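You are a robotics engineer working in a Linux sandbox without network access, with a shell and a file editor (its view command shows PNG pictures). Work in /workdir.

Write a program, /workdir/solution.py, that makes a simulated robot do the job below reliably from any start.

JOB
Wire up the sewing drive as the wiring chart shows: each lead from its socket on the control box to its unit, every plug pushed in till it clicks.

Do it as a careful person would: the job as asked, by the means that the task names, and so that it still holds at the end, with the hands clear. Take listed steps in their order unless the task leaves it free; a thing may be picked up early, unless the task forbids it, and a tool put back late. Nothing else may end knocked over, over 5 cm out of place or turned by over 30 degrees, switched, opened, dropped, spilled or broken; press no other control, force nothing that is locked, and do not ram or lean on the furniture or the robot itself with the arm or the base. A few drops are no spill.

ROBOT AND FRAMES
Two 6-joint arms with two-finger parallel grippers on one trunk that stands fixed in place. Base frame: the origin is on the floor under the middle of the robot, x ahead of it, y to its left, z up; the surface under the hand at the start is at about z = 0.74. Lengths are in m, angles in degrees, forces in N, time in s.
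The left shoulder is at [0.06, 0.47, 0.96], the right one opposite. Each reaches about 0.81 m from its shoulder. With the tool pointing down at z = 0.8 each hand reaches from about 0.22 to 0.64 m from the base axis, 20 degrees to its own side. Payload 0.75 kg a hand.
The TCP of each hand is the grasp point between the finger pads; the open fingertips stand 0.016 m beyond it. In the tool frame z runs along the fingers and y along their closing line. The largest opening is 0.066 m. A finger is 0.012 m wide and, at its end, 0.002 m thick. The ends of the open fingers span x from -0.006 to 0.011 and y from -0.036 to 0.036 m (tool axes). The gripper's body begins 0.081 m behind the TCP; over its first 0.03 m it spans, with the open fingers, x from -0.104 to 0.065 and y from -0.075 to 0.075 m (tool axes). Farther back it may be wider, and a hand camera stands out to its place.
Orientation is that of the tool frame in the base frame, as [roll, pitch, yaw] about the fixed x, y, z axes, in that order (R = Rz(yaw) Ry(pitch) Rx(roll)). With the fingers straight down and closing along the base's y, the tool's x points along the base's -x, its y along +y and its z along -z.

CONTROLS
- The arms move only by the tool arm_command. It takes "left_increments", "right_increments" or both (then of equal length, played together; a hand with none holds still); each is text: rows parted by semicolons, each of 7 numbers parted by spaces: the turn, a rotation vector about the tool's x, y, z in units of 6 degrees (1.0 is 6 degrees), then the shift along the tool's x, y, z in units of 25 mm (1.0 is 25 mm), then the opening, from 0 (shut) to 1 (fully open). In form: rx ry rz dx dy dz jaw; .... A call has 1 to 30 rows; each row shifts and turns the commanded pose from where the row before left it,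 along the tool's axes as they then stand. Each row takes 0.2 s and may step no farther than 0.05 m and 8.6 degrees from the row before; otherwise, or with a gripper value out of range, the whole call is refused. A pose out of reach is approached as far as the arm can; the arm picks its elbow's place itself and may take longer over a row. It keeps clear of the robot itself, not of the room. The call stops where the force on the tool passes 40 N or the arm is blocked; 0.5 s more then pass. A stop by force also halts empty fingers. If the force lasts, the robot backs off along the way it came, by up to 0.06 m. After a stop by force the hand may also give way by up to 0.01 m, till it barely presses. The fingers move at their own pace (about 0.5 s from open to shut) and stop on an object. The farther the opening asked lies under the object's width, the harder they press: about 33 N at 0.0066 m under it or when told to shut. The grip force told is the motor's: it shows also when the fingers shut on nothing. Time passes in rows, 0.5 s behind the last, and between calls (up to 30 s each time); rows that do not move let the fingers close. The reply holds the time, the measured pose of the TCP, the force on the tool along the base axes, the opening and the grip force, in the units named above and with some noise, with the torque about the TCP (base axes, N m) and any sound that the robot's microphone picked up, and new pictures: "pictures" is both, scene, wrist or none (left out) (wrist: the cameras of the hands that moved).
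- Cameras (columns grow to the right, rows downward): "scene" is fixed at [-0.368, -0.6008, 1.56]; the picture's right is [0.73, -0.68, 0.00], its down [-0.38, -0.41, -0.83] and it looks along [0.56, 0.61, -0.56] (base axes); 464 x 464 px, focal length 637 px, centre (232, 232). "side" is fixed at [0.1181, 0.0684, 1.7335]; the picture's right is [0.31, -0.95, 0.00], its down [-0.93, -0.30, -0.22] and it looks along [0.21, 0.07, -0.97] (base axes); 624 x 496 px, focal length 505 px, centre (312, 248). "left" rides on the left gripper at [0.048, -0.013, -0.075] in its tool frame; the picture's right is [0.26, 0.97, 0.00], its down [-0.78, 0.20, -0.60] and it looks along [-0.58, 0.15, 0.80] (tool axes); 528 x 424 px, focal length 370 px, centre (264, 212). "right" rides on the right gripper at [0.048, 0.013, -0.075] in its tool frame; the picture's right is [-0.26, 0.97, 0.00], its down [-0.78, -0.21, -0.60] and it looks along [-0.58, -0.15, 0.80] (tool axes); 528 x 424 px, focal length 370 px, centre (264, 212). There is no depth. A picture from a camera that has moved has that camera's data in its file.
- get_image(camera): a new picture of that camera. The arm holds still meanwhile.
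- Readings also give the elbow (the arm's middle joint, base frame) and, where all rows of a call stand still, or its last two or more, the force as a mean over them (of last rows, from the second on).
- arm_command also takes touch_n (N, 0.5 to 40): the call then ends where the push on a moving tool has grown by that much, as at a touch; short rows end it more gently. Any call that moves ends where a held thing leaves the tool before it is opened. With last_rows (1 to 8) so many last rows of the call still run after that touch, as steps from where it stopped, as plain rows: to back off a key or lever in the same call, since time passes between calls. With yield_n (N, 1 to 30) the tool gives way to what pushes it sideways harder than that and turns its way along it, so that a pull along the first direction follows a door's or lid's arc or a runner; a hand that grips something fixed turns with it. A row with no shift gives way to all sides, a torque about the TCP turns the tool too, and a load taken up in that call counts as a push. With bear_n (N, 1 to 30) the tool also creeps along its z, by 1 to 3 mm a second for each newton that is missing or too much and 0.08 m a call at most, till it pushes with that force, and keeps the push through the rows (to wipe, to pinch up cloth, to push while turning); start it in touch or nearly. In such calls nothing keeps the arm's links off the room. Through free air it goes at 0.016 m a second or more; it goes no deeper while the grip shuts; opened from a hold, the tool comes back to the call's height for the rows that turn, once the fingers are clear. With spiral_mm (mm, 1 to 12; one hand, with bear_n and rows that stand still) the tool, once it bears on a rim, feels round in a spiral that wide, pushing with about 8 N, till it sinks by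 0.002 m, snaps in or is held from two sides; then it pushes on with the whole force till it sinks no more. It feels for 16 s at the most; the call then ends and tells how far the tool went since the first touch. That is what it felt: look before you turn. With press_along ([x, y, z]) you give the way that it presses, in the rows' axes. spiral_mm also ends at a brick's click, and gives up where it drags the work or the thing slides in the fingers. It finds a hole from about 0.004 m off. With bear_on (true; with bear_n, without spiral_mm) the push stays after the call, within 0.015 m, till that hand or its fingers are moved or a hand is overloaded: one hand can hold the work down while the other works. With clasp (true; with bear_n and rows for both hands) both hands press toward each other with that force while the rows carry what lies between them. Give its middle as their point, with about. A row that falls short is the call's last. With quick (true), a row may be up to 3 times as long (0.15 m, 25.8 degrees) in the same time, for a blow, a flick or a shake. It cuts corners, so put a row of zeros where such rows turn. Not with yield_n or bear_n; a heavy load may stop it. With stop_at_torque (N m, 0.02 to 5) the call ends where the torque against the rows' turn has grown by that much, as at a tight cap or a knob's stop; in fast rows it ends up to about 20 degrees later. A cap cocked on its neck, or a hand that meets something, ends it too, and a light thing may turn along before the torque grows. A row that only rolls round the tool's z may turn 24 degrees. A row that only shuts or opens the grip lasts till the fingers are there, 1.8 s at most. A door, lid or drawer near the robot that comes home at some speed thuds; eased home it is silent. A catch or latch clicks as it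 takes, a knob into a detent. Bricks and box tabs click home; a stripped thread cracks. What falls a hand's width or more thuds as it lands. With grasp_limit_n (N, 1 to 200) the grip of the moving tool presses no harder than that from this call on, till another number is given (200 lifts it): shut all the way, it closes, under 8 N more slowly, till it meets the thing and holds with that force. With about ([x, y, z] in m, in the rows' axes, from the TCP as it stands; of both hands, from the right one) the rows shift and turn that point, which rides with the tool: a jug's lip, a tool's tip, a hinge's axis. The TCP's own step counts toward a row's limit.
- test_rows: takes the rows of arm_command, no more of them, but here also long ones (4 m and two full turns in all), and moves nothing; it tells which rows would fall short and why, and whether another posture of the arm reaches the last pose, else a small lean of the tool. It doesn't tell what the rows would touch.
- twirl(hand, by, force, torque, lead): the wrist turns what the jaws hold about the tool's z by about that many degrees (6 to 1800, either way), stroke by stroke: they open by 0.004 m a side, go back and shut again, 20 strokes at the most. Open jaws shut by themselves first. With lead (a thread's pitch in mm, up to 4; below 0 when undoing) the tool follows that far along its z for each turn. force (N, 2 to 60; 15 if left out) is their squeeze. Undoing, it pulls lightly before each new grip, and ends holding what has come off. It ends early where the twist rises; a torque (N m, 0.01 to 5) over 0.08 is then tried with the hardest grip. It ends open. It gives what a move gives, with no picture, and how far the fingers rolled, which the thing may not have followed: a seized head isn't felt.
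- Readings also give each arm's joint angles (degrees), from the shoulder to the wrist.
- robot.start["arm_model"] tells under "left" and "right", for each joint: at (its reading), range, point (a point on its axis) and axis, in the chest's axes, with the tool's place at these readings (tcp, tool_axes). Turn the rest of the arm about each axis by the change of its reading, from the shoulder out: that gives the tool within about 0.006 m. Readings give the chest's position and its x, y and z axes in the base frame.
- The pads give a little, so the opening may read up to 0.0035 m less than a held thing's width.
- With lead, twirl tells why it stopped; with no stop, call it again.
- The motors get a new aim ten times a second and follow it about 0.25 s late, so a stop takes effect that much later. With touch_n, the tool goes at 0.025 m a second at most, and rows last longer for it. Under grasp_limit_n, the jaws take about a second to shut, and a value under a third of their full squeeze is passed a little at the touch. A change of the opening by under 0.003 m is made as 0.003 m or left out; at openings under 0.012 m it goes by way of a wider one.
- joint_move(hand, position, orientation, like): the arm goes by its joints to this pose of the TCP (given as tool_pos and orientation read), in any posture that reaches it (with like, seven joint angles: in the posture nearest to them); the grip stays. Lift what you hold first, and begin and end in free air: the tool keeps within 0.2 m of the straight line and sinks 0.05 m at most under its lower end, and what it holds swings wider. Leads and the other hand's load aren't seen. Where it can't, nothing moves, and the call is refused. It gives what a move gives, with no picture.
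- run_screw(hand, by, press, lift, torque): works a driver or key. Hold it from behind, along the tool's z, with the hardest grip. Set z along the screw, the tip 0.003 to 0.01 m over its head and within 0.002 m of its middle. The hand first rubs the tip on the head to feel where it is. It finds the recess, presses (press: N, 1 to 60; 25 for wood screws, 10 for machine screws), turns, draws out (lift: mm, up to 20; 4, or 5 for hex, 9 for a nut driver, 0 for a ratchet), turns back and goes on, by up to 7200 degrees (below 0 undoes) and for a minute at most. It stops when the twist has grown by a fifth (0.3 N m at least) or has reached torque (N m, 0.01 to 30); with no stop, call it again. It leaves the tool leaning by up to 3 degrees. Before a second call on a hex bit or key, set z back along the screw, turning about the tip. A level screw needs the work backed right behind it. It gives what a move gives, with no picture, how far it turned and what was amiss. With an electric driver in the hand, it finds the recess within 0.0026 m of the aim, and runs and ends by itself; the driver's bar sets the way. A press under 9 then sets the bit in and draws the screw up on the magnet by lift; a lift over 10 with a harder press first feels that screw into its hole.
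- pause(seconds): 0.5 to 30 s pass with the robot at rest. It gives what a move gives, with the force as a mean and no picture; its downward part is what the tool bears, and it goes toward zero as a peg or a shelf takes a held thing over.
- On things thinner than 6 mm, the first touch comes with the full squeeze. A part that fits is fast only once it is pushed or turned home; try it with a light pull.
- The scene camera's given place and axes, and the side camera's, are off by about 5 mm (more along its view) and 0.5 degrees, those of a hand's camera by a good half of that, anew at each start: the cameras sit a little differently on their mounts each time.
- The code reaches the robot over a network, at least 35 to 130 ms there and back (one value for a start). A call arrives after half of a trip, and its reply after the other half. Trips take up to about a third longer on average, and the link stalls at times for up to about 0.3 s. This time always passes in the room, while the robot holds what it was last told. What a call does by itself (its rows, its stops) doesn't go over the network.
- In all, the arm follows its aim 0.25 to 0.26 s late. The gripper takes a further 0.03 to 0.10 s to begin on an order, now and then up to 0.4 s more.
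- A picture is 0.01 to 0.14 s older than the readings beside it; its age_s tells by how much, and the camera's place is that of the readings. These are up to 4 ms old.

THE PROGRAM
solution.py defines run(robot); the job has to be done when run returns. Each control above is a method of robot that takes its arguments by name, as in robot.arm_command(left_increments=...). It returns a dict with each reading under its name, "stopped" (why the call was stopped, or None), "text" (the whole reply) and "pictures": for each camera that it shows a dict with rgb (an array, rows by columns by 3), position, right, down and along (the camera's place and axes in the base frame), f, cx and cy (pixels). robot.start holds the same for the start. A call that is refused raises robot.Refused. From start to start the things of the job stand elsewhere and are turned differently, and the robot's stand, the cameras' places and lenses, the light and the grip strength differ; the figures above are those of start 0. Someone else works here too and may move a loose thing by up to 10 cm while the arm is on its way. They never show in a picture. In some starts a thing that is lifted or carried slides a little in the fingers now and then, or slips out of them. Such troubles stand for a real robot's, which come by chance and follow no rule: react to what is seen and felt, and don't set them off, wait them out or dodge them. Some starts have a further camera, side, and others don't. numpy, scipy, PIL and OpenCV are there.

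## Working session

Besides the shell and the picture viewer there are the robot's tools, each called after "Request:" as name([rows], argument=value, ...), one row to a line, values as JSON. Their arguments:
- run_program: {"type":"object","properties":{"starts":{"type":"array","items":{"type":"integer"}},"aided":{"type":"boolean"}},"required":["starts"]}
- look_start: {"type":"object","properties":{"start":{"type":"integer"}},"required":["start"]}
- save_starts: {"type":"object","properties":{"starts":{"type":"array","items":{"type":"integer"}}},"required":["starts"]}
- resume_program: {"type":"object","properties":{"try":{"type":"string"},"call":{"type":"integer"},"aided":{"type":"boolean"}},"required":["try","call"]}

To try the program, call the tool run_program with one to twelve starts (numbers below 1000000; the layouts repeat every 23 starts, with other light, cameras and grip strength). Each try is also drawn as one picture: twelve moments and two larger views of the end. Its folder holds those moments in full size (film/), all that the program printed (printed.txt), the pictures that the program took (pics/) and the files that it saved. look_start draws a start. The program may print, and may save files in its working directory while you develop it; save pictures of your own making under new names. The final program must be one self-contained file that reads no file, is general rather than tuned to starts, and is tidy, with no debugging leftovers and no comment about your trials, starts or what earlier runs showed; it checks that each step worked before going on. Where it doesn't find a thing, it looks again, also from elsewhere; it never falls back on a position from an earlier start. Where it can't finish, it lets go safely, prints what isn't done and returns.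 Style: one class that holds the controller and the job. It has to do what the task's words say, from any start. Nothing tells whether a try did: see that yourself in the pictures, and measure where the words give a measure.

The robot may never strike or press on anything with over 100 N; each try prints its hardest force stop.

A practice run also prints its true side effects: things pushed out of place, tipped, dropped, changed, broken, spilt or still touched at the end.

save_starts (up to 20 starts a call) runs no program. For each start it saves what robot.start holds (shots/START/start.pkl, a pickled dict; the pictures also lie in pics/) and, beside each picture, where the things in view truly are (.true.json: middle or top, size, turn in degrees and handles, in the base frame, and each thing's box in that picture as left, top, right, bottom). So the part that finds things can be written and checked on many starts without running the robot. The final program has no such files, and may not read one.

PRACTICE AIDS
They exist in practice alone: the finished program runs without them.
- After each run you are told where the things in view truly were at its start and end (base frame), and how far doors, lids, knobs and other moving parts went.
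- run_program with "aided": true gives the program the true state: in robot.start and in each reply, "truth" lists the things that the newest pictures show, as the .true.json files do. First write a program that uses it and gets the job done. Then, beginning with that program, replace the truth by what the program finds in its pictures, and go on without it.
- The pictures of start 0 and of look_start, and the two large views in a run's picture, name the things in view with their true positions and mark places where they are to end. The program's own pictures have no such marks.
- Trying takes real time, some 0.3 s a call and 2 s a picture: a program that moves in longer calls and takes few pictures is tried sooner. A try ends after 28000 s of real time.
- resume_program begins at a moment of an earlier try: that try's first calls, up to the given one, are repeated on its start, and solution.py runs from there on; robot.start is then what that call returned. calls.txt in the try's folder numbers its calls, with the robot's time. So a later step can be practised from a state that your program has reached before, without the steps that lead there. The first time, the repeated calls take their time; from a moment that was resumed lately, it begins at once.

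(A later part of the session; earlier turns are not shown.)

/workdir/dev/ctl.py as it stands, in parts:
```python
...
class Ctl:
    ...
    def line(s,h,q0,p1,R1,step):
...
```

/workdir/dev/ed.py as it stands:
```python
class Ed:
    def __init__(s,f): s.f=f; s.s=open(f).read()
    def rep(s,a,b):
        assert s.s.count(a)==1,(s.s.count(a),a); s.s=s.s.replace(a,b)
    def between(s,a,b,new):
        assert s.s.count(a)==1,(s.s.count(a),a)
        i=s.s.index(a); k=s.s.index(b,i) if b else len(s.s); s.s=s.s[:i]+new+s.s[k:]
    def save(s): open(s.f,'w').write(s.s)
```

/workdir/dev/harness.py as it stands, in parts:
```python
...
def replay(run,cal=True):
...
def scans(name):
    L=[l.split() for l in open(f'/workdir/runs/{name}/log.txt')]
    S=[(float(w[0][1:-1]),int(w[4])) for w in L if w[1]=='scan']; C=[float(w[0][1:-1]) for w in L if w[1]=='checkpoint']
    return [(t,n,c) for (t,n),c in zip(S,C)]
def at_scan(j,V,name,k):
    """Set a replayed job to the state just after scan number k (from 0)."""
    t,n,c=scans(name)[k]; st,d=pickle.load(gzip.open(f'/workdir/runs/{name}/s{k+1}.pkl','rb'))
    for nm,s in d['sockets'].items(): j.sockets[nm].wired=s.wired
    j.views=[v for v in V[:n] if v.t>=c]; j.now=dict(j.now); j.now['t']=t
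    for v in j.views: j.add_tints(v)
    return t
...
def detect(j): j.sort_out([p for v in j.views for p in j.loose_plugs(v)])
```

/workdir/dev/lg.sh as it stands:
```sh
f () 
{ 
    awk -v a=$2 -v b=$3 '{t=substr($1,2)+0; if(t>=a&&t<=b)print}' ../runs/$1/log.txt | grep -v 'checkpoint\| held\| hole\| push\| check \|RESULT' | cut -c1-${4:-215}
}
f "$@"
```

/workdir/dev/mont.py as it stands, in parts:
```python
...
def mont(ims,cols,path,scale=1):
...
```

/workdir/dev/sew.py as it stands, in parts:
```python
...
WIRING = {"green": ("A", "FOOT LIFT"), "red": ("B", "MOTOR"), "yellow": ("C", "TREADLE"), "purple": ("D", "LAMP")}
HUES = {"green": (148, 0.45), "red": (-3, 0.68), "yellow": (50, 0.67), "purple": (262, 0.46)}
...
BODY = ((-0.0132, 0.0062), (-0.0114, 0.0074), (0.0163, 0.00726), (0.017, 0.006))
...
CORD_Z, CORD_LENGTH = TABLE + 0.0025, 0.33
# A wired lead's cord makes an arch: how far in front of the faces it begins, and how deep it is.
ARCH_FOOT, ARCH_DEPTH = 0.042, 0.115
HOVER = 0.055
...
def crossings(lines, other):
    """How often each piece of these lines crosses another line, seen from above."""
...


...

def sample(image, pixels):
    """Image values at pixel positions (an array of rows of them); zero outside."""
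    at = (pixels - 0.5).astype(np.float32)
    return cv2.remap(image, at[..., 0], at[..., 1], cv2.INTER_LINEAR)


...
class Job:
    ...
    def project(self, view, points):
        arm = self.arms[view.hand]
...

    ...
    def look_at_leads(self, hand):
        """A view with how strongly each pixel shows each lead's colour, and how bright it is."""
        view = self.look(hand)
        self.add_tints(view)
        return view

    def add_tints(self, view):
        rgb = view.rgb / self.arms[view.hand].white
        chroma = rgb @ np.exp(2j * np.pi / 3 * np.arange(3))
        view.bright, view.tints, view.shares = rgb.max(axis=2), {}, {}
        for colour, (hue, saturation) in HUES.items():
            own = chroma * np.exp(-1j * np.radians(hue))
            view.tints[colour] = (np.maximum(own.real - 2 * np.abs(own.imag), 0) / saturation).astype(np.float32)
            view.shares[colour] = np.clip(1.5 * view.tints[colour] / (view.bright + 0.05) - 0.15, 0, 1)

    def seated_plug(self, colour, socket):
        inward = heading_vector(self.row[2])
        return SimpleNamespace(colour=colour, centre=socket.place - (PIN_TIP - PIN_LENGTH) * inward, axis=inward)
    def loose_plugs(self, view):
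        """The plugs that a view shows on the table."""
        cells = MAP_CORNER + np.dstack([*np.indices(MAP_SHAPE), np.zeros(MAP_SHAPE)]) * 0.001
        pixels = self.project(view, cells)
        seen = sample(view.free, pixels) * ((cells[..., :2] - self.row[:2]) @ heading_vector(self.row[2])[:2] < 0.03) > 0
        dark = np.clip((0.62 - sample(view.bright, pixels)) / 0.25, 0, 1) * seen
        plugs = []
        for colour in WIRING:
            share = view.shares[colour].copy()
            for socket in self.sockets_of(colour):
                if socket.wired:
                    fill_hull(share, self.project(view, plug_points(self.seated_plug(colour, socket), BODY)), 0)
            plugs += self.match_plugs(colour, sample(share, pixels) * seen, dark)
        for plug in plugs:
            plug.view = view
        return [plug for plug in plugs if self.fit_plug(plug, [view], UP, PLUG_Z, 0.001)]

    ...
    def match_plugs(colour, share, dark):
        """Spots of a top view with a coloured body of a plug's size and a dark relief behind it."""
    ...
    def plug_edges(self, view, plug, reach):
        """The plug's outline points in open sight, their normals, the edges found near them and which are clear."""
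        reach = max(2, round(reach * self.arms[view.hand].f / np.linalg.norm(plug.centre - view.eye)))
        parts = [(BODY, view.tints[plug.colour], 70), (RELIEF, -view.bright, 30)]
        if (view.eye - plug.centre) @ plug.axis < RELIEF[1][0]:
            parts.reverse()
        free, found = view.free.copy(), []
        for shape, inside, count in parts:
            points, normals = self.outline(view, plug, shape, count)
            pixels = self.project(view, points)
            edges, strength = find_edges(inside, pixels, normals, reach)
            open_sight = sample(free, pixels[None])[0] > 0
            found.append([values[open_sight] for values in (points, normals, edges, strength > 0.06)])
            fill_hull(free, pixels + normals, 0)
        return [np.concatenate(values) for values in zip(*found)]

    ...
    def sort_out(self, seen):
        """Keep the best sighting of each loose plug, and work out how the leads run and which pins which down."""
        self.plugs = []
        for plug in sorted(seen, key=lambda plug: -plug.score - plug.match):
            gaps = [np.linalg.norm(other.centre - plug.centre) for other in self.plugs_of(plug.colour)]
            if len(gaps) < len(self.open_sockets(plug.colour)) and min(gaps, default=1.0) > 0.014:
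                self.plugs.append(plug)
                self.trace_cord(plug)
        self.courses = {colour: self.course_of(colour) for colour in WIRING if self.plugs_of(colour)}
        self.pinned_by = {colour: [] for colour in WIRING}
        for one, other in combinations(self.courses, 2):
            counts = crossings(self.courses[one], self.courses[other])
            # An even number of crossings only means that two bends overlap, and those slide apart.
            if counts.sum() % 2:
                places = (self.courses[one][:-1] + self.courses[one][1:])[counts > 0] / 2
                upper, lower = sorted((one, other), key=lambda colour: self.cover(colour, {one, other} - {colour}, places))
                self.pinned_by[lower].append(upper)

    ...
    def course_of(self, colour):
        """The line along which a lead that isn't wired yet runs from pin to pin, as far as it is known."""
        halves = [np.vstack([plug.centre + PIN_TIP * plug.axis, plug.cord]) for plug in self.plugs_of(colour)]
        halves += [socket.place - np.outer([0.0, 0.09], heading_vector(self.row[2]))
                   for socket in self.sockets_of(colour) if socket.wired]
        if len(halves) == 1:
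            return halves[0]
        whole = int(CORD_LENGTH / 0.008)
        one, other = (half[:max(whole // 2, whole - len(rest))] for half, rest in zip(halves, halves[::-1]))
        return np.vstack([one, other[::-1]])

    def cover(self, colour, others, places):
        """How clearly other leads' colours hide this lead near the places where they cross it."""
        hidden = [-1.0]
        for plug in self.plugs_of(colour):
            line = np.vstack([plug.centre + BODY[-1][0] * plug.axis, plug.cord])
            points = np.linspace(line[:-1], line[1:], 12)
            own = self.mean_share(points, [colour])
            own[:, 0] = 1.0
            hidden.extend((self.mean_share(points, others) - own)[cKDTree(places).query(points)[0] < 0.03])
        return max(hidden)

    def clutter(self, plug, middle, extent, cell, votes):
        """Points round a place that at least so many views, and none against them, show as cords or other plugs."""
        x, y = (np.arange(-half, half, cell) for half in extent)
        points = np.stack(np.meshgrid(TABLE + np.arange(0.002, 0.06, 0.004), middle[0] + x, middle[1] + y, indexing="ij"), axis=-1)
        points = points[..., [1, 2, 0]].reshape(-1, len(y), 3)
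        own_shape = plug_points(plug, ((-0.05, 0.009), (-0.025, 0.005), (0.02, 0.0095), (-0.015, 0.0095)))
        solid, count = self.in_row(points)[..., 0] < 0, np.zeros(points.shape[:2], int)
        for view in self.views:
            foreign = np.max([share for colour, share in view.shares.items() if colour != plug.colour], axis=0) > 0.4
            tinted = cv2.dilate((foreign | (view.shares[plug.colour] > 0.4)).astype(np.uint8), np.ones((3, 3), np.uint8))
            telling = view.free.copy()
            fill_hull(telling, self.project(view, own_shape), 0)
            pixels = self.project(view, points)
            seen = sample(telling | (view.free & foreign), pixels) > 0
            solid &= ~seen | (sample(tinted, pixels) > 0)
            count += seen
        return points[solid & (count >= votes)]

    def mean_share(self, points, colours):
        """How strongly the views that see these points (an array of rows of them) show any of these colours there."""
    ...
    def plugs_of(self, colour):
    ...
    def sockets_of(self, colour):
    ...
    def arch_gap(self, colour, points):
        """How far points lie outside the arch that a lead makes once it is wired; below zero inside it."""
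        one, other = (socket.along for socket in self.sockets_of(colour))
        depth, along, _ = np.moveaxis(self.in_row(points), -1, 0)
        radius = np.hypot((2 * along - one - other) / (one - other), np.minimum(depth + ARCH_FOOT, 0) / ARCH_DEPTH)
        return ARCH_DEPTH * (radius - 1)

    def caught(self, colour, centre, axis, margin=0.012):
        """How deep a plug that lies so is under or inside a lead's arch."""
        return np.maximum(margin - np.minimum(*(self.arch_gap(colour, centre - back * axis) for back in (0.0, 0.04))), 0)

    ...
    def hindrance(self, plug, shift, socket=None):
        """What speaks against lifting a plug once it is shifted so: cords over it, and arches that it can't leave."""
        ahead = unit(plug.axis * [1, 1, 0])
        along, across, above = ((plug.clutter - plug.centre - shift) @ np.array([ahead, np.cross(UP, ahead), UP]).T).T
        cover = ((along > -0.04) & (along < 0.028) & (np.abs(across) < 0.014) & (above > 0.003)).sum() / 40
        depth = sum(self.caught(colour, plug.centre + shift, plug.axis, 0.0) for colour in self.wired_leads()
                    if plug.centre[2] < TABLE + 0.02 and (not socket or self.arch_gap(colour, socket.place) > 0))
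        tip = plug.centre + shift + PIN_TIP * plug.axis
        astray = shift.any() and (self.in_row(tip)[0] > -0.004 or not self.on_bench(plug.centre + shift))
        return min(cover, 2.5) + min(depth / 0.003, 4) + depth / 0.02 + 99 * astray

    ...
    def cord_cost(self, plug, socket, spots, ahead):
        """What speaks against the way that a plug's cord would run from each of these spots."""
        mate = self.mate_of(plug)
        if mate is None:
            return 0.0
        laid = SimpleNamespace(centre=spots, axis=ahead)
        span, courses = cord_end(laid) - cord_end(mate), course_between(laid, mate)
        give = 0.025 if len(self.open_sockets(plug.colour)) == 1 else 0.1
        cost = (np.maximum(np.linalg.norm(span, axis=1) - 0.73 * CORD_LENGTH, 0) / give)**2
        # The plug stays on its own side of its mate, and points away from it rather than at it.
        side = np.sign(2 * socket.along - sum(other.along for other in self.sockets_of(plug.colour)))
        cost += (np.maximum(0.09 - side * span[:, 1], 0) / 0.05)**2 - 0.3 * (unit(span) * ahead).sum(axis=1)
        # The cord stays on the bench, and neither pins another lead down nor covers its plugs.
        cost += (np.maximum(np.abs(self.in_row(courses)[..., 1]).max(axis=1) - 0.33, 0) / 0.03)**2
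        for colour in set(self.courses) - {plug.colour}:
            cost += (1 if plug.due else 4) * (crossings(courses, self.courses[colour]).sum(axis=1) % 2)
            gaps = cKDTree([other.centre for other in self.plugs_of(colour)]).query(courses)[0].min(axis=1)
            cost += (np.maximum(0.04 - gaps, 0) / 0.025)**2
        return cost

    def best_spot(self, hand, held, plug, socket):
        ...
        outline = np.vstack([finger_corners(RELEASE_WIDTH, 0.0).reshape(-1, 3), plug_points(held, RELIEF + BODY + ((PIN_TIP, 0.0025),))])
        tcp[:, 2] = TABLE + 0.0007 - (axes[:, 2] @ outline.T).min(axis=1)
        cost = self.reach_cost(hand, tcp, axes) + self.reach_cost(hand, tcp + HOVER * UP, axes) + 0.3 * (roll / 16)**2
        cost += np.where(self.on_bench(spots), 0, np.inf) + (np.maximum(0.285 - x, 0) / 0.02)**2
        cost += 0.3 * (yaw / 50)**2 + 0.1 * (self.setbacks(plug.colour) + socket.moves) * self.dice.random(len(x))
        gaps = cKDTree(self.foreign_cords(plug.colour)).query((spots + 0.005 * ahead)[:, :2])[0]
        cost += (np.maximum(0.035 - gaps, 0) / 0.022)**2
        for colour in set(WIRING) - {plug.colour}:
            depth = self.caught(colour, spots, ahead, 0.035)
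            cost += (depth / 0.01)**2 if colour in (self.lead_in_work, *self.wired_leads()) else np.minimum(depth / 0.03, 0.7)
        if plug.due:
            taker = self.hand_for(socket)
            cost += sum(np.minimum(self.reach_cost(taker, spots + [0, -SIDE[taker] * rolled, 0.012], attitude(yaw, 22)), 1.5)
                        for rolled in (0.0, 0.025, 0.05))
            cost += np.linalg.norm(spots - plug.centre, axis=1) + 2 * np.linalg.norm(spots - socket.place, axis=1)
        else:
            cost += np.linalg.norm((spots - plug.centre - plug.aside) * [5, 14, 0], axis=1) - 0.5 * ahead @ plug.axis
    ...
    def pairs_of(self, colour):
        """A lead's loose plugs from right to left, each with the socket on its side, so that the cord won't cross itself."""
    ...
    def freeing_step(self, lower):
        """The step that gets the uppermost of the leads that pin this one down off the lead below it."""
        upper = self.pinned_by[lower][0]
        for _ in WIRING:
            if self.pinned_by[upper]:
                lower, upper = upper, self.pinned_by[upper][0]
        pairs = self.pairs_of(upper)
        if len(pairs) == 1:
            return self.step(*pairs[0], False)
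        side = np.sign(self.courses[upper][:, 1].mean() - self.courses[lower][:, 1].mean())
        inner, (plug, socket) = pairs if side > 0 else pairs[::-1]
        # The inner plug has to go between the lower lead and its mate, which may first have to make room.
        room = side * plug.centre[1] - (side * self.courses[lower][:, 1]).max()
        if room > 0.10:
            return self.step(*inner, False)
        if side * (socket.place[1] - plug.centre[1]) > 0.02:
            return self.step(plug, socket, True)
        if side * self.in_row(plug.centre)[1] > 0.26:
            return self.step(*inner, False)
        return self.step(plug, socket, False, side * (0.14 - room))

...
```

View /workdir/v/a.png

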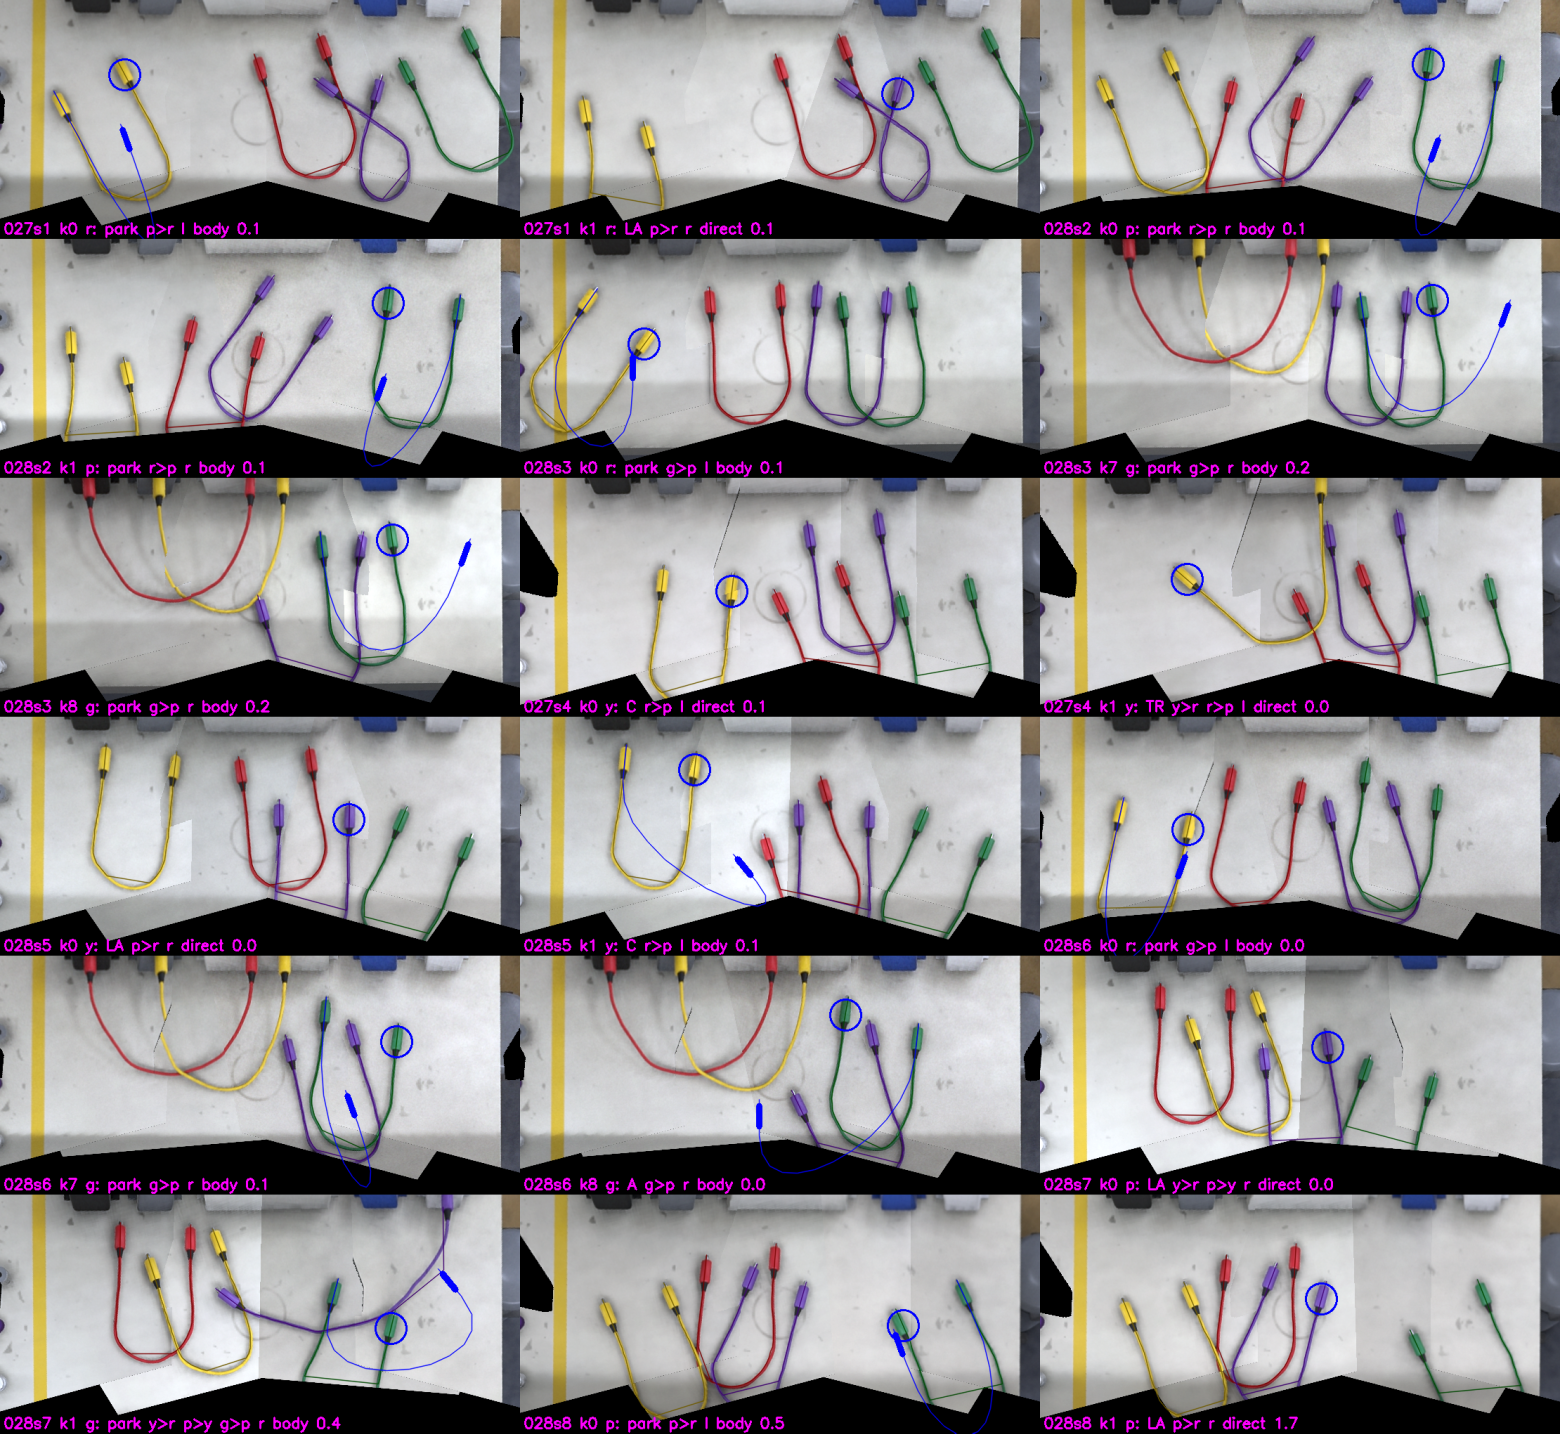

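```bash
cd /workdir/dev; cat > e1.py <<'E'
from ed import Ed
e=Ed('sew.py')
e.rep("whole = int(CORD_LENGTH / 0.008)\n","whole = int(CORD_LENGTH / 0.008) + 5\n")
e.rep('''            cost += (1 if plug.due else 4) * (crossings(courses, self.courses[colour]).sum(axis=1) % 2)
''','''            if not (plug.aside.any() and plug.colour in self.pinned_by[colour]):
                cost += (1 if plug.due else 4) * (crossings(courses, self.courses[colour]).sum(axis=1) % 2)
''')
e.rep('''        pairs = self.pairs_of(upper)
''','''        if upper == self.lead_in_work:
            self.lead_in_work = lower
        pairs = self.pairs_of(upper)
''')
e.save()
E
python3 e1.py; python3 sumry.py 028_start7 | cut -c1-900;  bash lg.sh 028_start7 100 420 230; python3 plan.py 3 "028s7:*range(2,14)"
```

```text
028_start7 [2699] | [110]p>LA: r +9/27 | [180]g>__: r !stopped in row 2 (right hand): the held thing !snag[ 0.424 -0.089  0.803] SETBACK | [222]g>__: r laid | [275]p>D: r +9/20 | [345]r>__: l laid | [400]y>C: l laid | [451]y>TR: l +8/17 | [515]y>C: r +10/20 | [584]r>B: l +8/20 | [652]r>MO: l +8/20 | [713]g>A: l +11/21 SCANT0 SCANT0 SCANT0 SCANT0 SCANT0 SCANT0 SCANT0 SCANT0 SCANT0 SCANT0 SCANT0 SCANT0 SCANT0 SCANT0 SCANT0 SCANT0 SCANT0 SCANT0 SCANT0 SCANT0 SCANT0 SCANT0 SCANT0 SCANT0 SCANT0 SCANT0 SCANT0 SCANT0 SCANT0 
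   checks 8.6 8.7 8.8 9.6 8.1 ?X* 9. 8.4 8.3 8.2 8.8 9.5 8.1 ?X* 8.9 9.1 8.3 9. 8.6 9.1 8.2 ?X* 8.8 8.3 8.8 8.3 8.6 9.5 8. ?X* 8.7 8.4 8.6 8.8 8.7 9.5 8. ?X* 8.8 8.4 8.5 8.7 8.5 9.3 7.9 ?X* 8.9 8.5 8.5 8.4 9.3 9.4 8. ?X* 8.7 8.5 8.1 8.7 8.8 9.6 8.2 ?X* 8.9 8.3 8.5 8.7 8.7 9.3 8.3 ?X* 8.8 8.4 8.5 8.6 8.7 9.4 7.9 ?X* 8.4 8.5 8.6 8.3 8.9 9.4 8.1 ?X* 8.8 8.5 8. 9.1 8.8 9.4 8. ?X* 8.5 8.3 8.7 8.5 8.7 9.5 8. ?X* 8.7 8.6 8.5 8.1 8.9 9.5 8. ?X* 9.1 8.2 8.4 8.6 8.7 9.4 7.8 ?X* 8.8 8.5 8.7 8.9 8.7 9.4 8.1 ?X* 8.8 8.5 8.6 8.9 8.8 9.4 8.1 ?X* 8.9 8.6 8.7 8.8 8.8 9.4 8.2 ?X* 8.8 9. 8.4 8.6 8.7 9.4 8.2 ?X* 8.8 8.2 8.7 9. 8.5 9.2 8. ?X* 8.9 8.7 8.6 8.4 8.7 9.6 8.2 ?X* 9. 8.7 8.5 8.6 8.8 9.2 7.9 ?X* 8.9 8.4 8.4 9.1 8.8 9.5 7.9 ?X* 8.7 8.7 8.5 8.8 8.7 9.6 8. ?X* 9. 8.5 8.6 8.5 8.6 9.2 7.9 ?X* 8.9 8.5 8.6 8.9 8.7 9.4 8.3 ?X* 8.8 8.3 8.7 8.7 8.5 9.2 8. ?X* 8.9 8.6 8.5 8.7 8.4 9.6 7.9 ?X* 8.9 8.4 8.5 8.7 8.
[110] scan False pic 25 [('g', 405, -78, -18), ('r', 503, 112, 0), ('r', 506, 212, -1), ('y', 461, 166, 17), ('p', 440, -25, 7), ('p', 420, 64, 6), ('y', 499, 72, 20), ('g', 380, -172, -14)]
[110] WORK purple [ 0.441 -0.025  0.747] -> LAMP [ 0.554 -0.247  0.782]
[126]  grip True right direct cost 0.00 yaw 8 lean 21 roll 0 along 0 w 28 depth 5.3 draw [0. 0.] pic 26 w 0.0135 moved [ 0.3 -0.7  0.3] z 7.4 tilt 0.0 miss [ 0.2  1.2 -0.3]
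[180] scan False pic 33 [('r', 506, 212, -1), ('r', 503, 112, 0), ('p', 422, 56, 53), ('y', 499, 72, 20), ('g', 381, -172, -13), ('y', 461, 166, 18), ('g', 427, -90, -15)]
[180] WORK green [ 0.427 -0.091  0.747] -> __ [0.55  0.066 0.782]
[195]  grip True right body cost 0.01 yaw -15 lean 10 roll 0 along -2 w 28 depth 6.0 draw [ 0. -0.] pic 34 w 0.0135 moved [ 0.6 -0.7  0.6] z 7.8 tilt -1.3 miss [ 1.4  0.7 -0. ]
[198]  ! SNAG right ['snag'] [ 0.424 -0.089  0.803]
[222] scan False pic 39 [('r', 503, 112, 0), ('p', 422, 56, 52), ('r', 505, 213, -1), ('g', 416, -87, -20), ('y', 460, 166, 17), ('g', 381, -172, -13), ('y', 500, 71, 20)]
[222] WORK green [ 0.417 -0.087  0.747] -> __ [0.55  0.066 0.782]
[238]  grip True right body cost 0.14 yaw -20 lean 10 roll -0 along -2 w 28 depth 6.0 draw [19. -7.] pic 41 w 0.0135 moved [ 0.6 -0.9  0.3] z 7.5 tilt -0.7 miss [-0.1  0.1 -0.1]
[249]  laid at [ 0.342 -0.076  0.749] -0
[275] scan False pic 47 [('p', 422, 55, 53), ('r', 503, 112, 0), ('g', 343, -71, 0), ('r', 505, 212, -1), ('y', 461, 166, 18), ('y', 499, 71, 20), ('g', 381, -172, -12)]
[275] WORK purple [0.422 0.056 0.747] -> D [ 0.552 -0.06   0.782]
[293]  grip True right direct cost 1.05 yaw 53 lean 26 roll -0 along 3 w 21 depth 5.2 draw [12. 16.] pic 49 w 0.0135 moved [-0.2 -0.4 -0.2] z 7.1 tilt -0.7 miss [-0.4  1.7  0.1]
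[345] scan False pic 56 [('r', 506, 212, -1), ('r', 503, 112, 0), ('g', 343, -71, 0), ('y', 461, 165, 18), ('y', 498, 70, 22), ('g', 379, -171, 0)]
[345] WORK red [0.504 0.112 0.747] -> __ [0.551 0.024 0.782]
[362]  grip True left body cost 0.18 yaw -0 lean 20 roll 0 along -8 w 28 depth 5.7 draw [ 0. -0.] pic 58 w 0.0135 moved [ 0.7  0.8 -0. ] z 7.5 tilt 0.2 miss [-0.5 -0.1  1.3]
[375]  laid at [0.296 0.123 0.748] 0
[400] scan False pic 64 [('y', 392, 188, -13), ('y', 404, 91, -8), ('r', 452, 200, -20), ('g', 343, -72, 0), ('r', 301, 115, -21), ('g', 379, -170, 0)]
[400] WORK yellow [0.404 0.091 0.747] -> C [ 0.551 -0.018  0.782]
[416]  grip True left body cost 0.01 yaw -9 lean 10 roll 0 along -2 w 28 depth 6.4 draw [ 0. -0.] pic 65 w 0.0135 moved [ 0.3 -0.   0.1] z 7.8 tilt 0.3 miss [ 0.9 -0.7  1.6]
```

View /workdir/v/a.png

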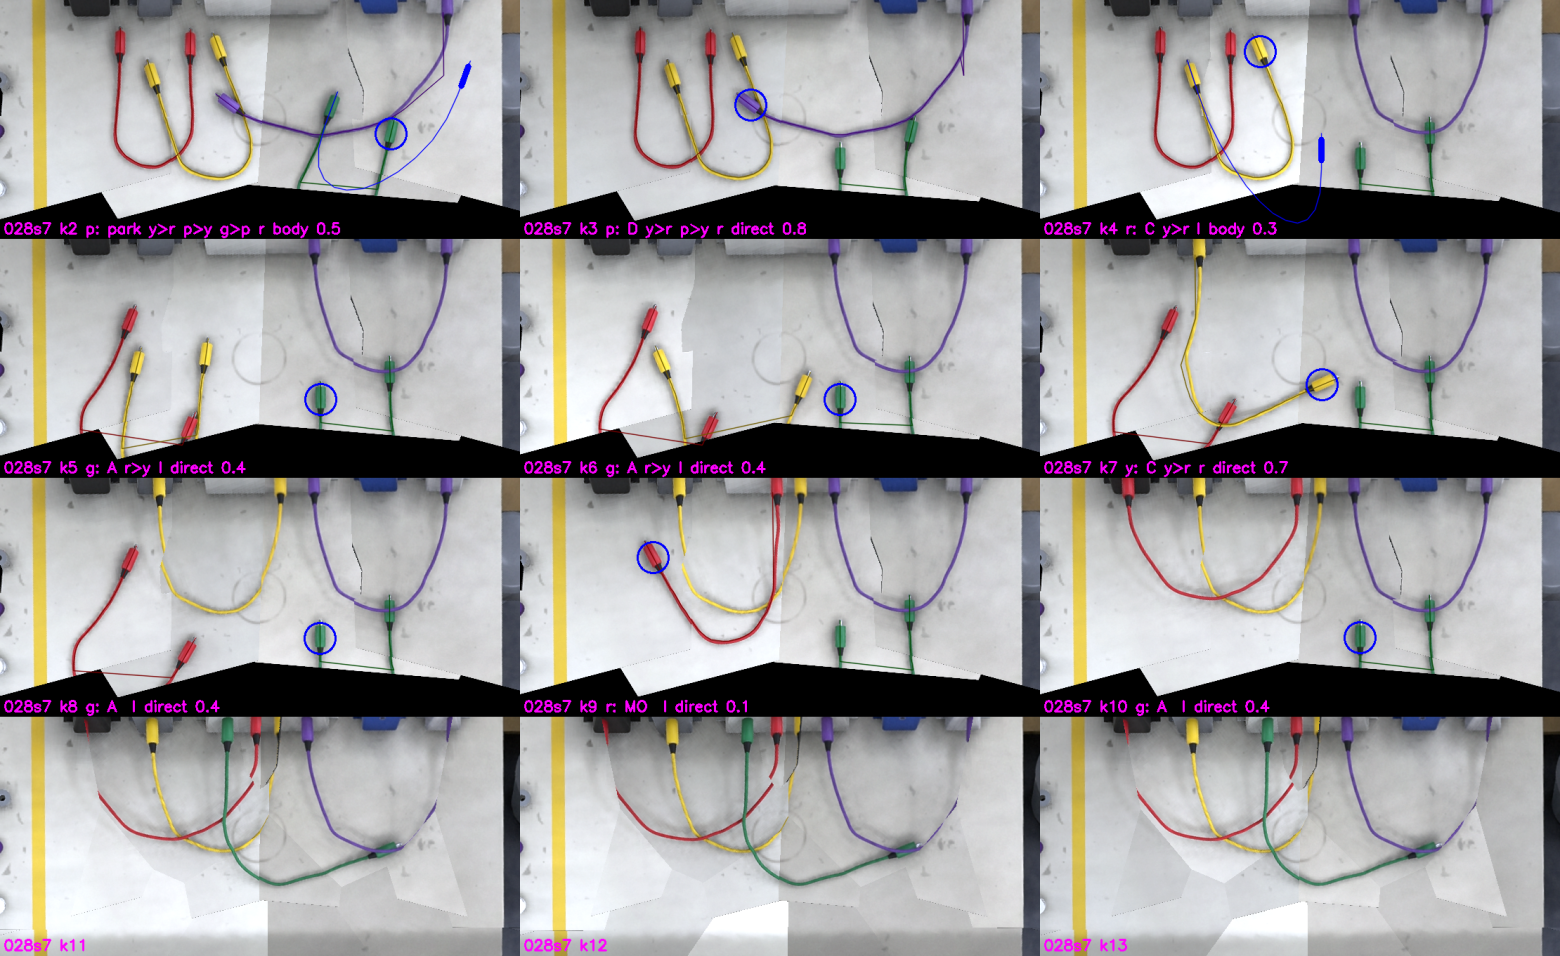

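```bash
cd /workdir/dev; cat > t.py <<'E'
from harness import *; from mont import *
name='028_start7'; j,V=replay(name); at_scan(j,V,name,11); ims=[]
c=np.array([.385,-.155,.7475])
for v in j.views:
    p=j.project(v,c).round().astype(int)
    if 40<p[0]<488 and 30<p[1]<394:
        f=lambda a:cv2.resize(a[p[1]-30:p[1]+30,p[0]-40:p[0]+40],None,fx=4,fy=4,interpolation=cv2.INTER_CUBIC)
        ims.append(f(v.rgb*v.free[...,None])); ims.append(f((np.dstack([v.shares['purple'],v.shares['green'],0*v.bright])*255).astype(np.uint8)))
mont(ims,4,'/workdir/v/a.png',1)
E
python3 t.py
```

```text
(no output)
```

View /workdir/v/a.png

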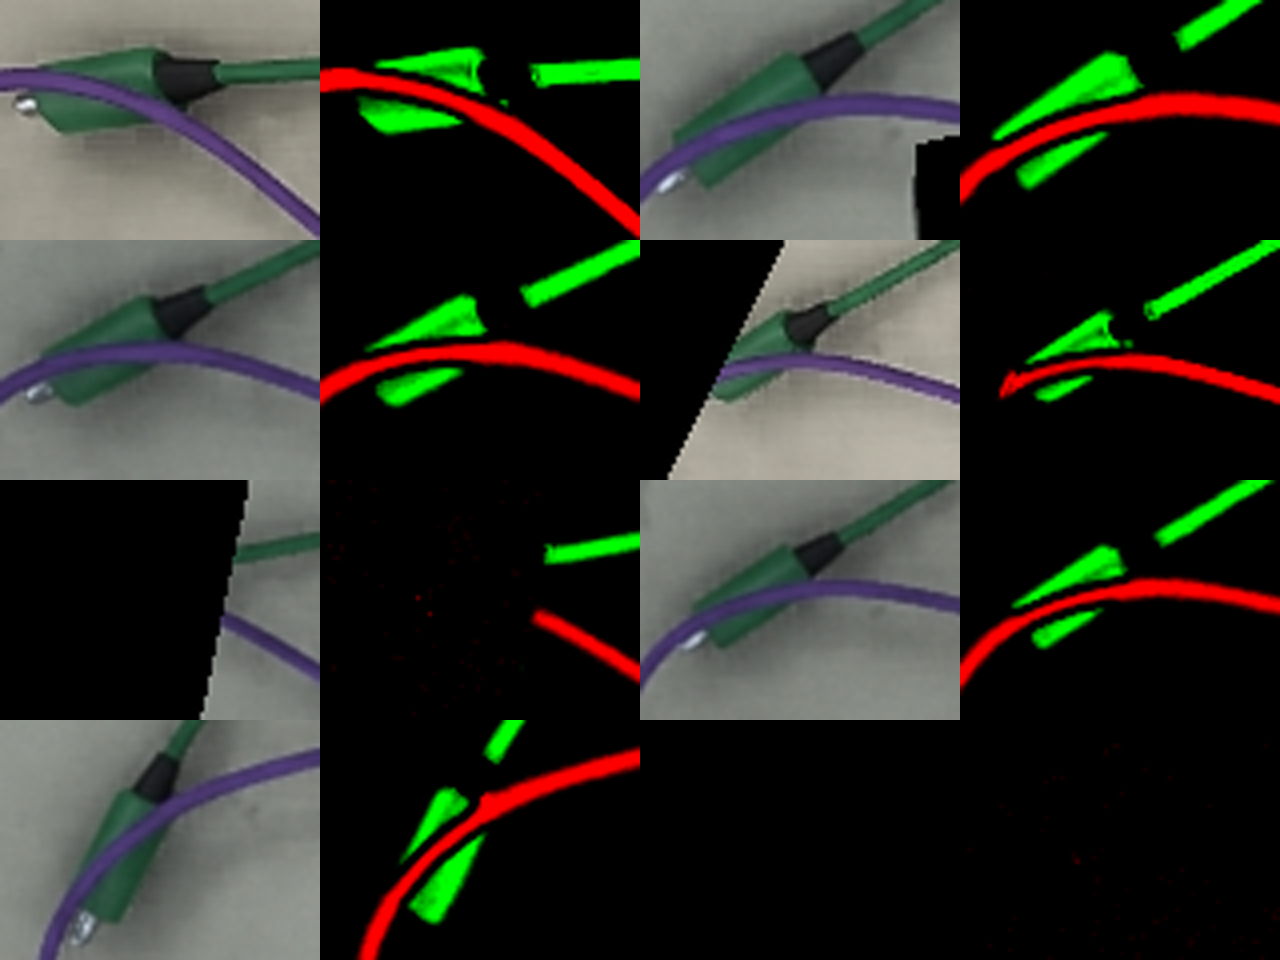

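```bash
cd /workdir/dev; cat > e1.py <<'E'
from ed import Ed
e=Ed('sew.py')
e.rep('''# A wired lead's cord makes an arch: how far in front of the faces it begins, and how deep it is.
ARCH_FOOT, ARCH_DEPTH = 0.042, 0.115''','''# A wired lead's cord makes an arch: how far in front of the faces it begins, and its depth plus half its width.
ARCH_FOOT, ARCH_SIZE = 0.042, 0.23''')
e.rep('''        radius = np.hypot((2 * along - one - other) / (one - other), np.minimum(depth + ARCH_FOOT, 0) / ARCH_DEPTH)
        return ARCH_DEPTH * (radius - 1)
''','''        deepest = ARCH_SIZE - abs(one - other) / 2
        radius = np.hypot((2 * along - one - other) / (one - other), np.minimum(depth + ARCH_FOOT, 0) / deepest)
        return ARCH_SIZE / 2 * (radius - 1)
''')
e.rep('''    def caught(self, colour, centre, axis, margin=0.012):''','''    def caught(self, colour, centre, axis, margin=0.0):''')
e.rep("np.minimum(*(self.arch_gap(colour, centre - back * axis) for back in (0.0, 0.04))), 0)","np.minimum(*(self.arch_gap(colour, centre + along * axis) for along in (0.017, -0.04))), 0)")
e.rep("self.caught(colour, plug.centre + shift, plug.axis, 0.0)","self.caught(colour, plug.centre + shift, plug.axis, -0.012)")
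e.rep("depth = self.caught(colour, spots, ahead, 0.035)","depth = self.caught(colour, spots, ahead, 0.022)")
e.rep('''        """A view with how strongly each pixel shows each lead's colour, and how bright it is."""''',
'''        """A view with how strongly each pixel shows each lead's colour or another's, and how bright it is."""''')
e.rep('''            view.shares[colour] = np.clip(1.5 * view.tints[colour] / (view.bright + 0.05) - 0.15, 0, 1)
''','''            view.shares[colour] = np.clip(1.5 * view.tints[colour] / (view.bright + 0.05) - 0.15, 0, 1)
        view.foreign = {colour: np.any([view.shares[other] > 0.4 for other in HUES if other != colour], axis=0).astype(np.uint8)
                        for colour in HUES}
''')
e.rep('''            plugs += self.match_plugs(colour, sample(share, pixels) * seen, dark)
''','''            # Where another lead's cord lies across a plug, the plug's colour is carried on under it.
            share, hidden = sample(share, pixels) * seen, sample(widened(view.foreign[colour], 2), pixels)
            share = np.maximum(share, hidden * cv2.morphologyEx(share, cv2.MORPH_CLOSE, np.ones((11, 11))))
            plugs += self.match_plugs(colour, share, dark)
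''')
e.rep('''def sample(image, pixels):''','''def widened(mask, margin):
    return cv2.dilate(mask.astype(np.uint8), np.ones((2 * margin + 1,) * 2, np.uint8))


def sample(image, pixels):''')
e.rep("free, found = view.free.copy(), []","free, found = view.free & ~widened(view.foreign[plug.colour], 1), []")
e.rep('''            foreign = np.max([share for colour, share in view.shares.items() if colour != plug.colour], axis=0) > 0.4
            tinted = cv2.dilate((foreign | (view.shares[plug.colour] > 0.4)).astype(np.uint8), np.ones((3, 3), np.uint8))
''','''            foreign = view.foreign[plug.colour]
            tinted = widened(foreign | (view.shares[plug.colour] > 0.4), 1)
''')
e.between('''    def cover(self, colour, others, places):''','''    def clutter(self''','''    def cover(self, colour, other, places):
        """How clearly another lead's colour hides this lead near the places where they cross."""
        lines = [np.vstack([plug.centre + BODY[-1][0] * plug.axis, plug.cord]) for plug in self.plugs_of(colour)]
        points = np.concatenate([np.linspace(line[:-1], line[1:], 12) for line in lines], axis=1)
        near = cKDTree(places).query(points)[0] < 0.035
        hidden = [[-1.0]]
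        for view in self.views:
            pixels = self.project(view, points)
            seen = near & (sample(view.free, pixels) > 0)
            if seen.sum() > 24:
                hidden.append([(sample(view.shares[other], pixels) - sample(view.shares[colour], pixels))[seen].max()])
        return np.mean(hidden)

''')
e.rep('''                upper, lower = sorted((one, other), key=lambda colour: self.cover(colour, {one, other} - {colour}, places))
''','''                upper, lower = min((one, other), (other, one), key=lambda pair: self.cover(*pair, places))
''')
e.save()
E
python3 e1.py; cat > t.py <<'E'
from harness import *
W=[]
oc=Job.cover
def cover(s,a,b,p):
    r=oc(s,a,b,p); out.append(f'{a[0]}<{b[0]} {r:.2f}'); return r
Job.cover=cover
for name in ['027_start1','028_start2','028_start3','027_start4','028_start5','028_start6','028_start7','028_start8']:
    j,V=replay(name); 
    for k in range(min(13,len(scans(name)))):
        out=[]; at_scan(j,V,name,k); seen=[p for v in j.views for p in j.loose_plugs(v)]; j.sort_out(seen)
        extra=[(p.colour,p.centre[:2].round(3),round(p.score,2),round(p.match,2)) for p in seen if min([np.linalg.norm(p.centre-q.centre) for q in j.plugs_of(p.colour)],default=1)>.014]
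        for c in WIRING:
            for s in j.sockets_of(c):
                if s.wired: p=j.seated_plug(c,s); W.append((round(float(j.mean_share(p.centre+np.linspace(-.01,.01,5)[None,:,None]*p.axis,[c]).mean()),2),name[-1],k,s.name))
        n=sum(not s.wired for s in j.sockets.values())
        if k<4 and out or extra or n!=len(j.plugs): print(name,k,len(j.plugs),n,' '.join(out),extra)
        for v in j.views:
            for a in('tints','shares','foreign','bright'): delattr(v,a)
    del j,V
print(sorted(W)[:12])
E
time python3 t.py
```

```text
027_start1 0 8 8 r<p -0.52 p<r -0.66 []
027_start1 1 8 8 r<p -0.52 p<r -0.66 []
027_start1 2 7 7 r<p -0.04 p<r -0.49 []
028_start2 0 8 8 r<p -1.00 p<r -0.88 []
028_start2 1 8 8 r<p -0.78 p<r 0.33 []
028_start2 3 7 7 r<y -0.16 y<r 0.33 []
028_start3 0 8 8 g<p -0.52 p<g -0.20 []
028_start3 1 8 8 g<p -0.66 p<g -0.15 []
028_start3 2 7 7 g<p -0.51 p<g -0.17 r<y -0.22 y<r 0.27 []
028_start3 3 6 6 g<p -0.52 p<g -0.12 []
028_start3 11 2 2  [('purple', array([ 0.418, -0.189]), np.float32(1.37), np.float64(0.8))]
027_start4 0 8 8 r<p -0.90 p<r -0.12 []
027_start4 1 7 7 r<y 0.36 y<r -0.82 r<p -0.91 p<r -0.10 []
027_start4 2 6 6 r<p -0.88 p<r -0.08 []
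027_start4 3 5 5 r<p -0.33 p<r -0.19 []
028_start5 0 8 8 r<p 0.33 p<r -0.75 []
028_start5 1 8 8 r<p -1.00 p<r -1.00 []
028_start5 2 8 8 r<p -1.00 p<r -1.00 []
028_start5 3 7 7 r<y 0.33 y<r -0.93 r<p -1.00 p<r -1.00 y<p -0.94 p<y 0.33 []
028_start6 0 8 8 g<p -0.40 p<g 0.33 []
028_start6 1 8 8 g<p -0.49 p<g 0.33 []
028_start6 2 7 7 g<p -0.51 p<g 0.33 r<y -0.58 y<r 0.22 []
028_start6 3 6 6 g<p -0.52 p<g 0.33 []
028_start7 0 8 8 r<y 0.50 y<r -0.53 y<p 0.33 p<y -1.00 []
028_start7 1 7 7 g<p -0.25 p<g 0.49 r<y 0.50 y<r -0.61 y<p 0.34 p<y -0.25 []
028_start7 2 7 7 g<p -0.25 p<g 0.50 r<y 0.50 y<r -0.48 y<p 0.27 p<y -0.25 []
028_start7 3 7 7 r<y 0.50 y<r -0.56 y<p 0.28 p<y -0.33 []
028_start8 0 8 8 r<p 0.00 p<r -0.73 []
028_start8 1 8 8 r<p 0.00 p<r -0.66 []
028_start8 2 7 7 g<p -0.50 p<g -1.00 r<p 0.06 p<r -0.50 []
028_start8 3 7 7  [('yellow', array([0.191, 0.42 ]), np.float32(1.29), np.float64(0.63))]
[(0.66, '6', 2, 'MOTOR'), (0.66, '6', 12, 'MOTOR'), (0.67, '6', 6, 'MOTOR'), (0.67, '8', 10, 'A'), (0.67, '8', 11, 'A'), (0.68, '6', 3, 'MOTOR'), (0.68, '6', 11, 'MOTOR'), (0.68, '7', 10, 'MOTOR'), (0.68, '8', 12, 'A'), (0.69, '3', 2, 'MOTOR'), (0.69, '6', 5, 'MOTOR'), (0.69, '6', 8, 'MOTOR')]
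real	1m29.363s
user	1m23.545s
sys	0m6.677s
```

```bash
cd /workdir/dev; cat > t.py <<'E'
from harness import *; from mont import *
ims=[]
oc=Job.cover
def cover(s,a,b,places):
    r=oc(s,a,b,places)
    if a<b and {a,b}==want:
      for c in places:
        for v in s.views:
            p=s.project(v,c).round().astype(int)
            if 40<p[0]<488 and 30<p[1]<394 and v.free[p[1],p[0]]:
                im=cv2.resize(v.rgb[p[1]-30:p[1]+30,p[0]-40:p[0]+40],None,fx=4,fy=4,interpolation=cv2.INTER_CUBIC)
                for q in s.plugs_of(a)+s.plugs_of(b):
                    for x in s.project(v,q.cord): cv2.circle(im,tuple(((x-p+[40,30])*4).astype(int).tolist()),2,(255,255,255) if q.colour==a else (0,0,0),-1)
                cv2.putText(im,f'{name[-1]} k{k}',(5,20),0,.6,(255,255,0),2); ims.append(im)
    return r
Job.cover=cover
for name,k,want in [('028_start7',1,{'green','purple'}),('028_start3',0,{'green','purple'}),('027_start1',0,{'red','purple'}),('027_start4',0,{'red','purple'}),('028_start8',2,{'green','purple'}),('028_start2',0,{'red','purple'})]:
    j,V=replay(name); at_scan(j,V,name,k); detect(j); del j,V
mont(ims,5,'/workdir/v/a.png',1)
E
time python3 t.py
```

```text
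real	0m14.001s
user	0m12.539s
sys	0m1.719s
```

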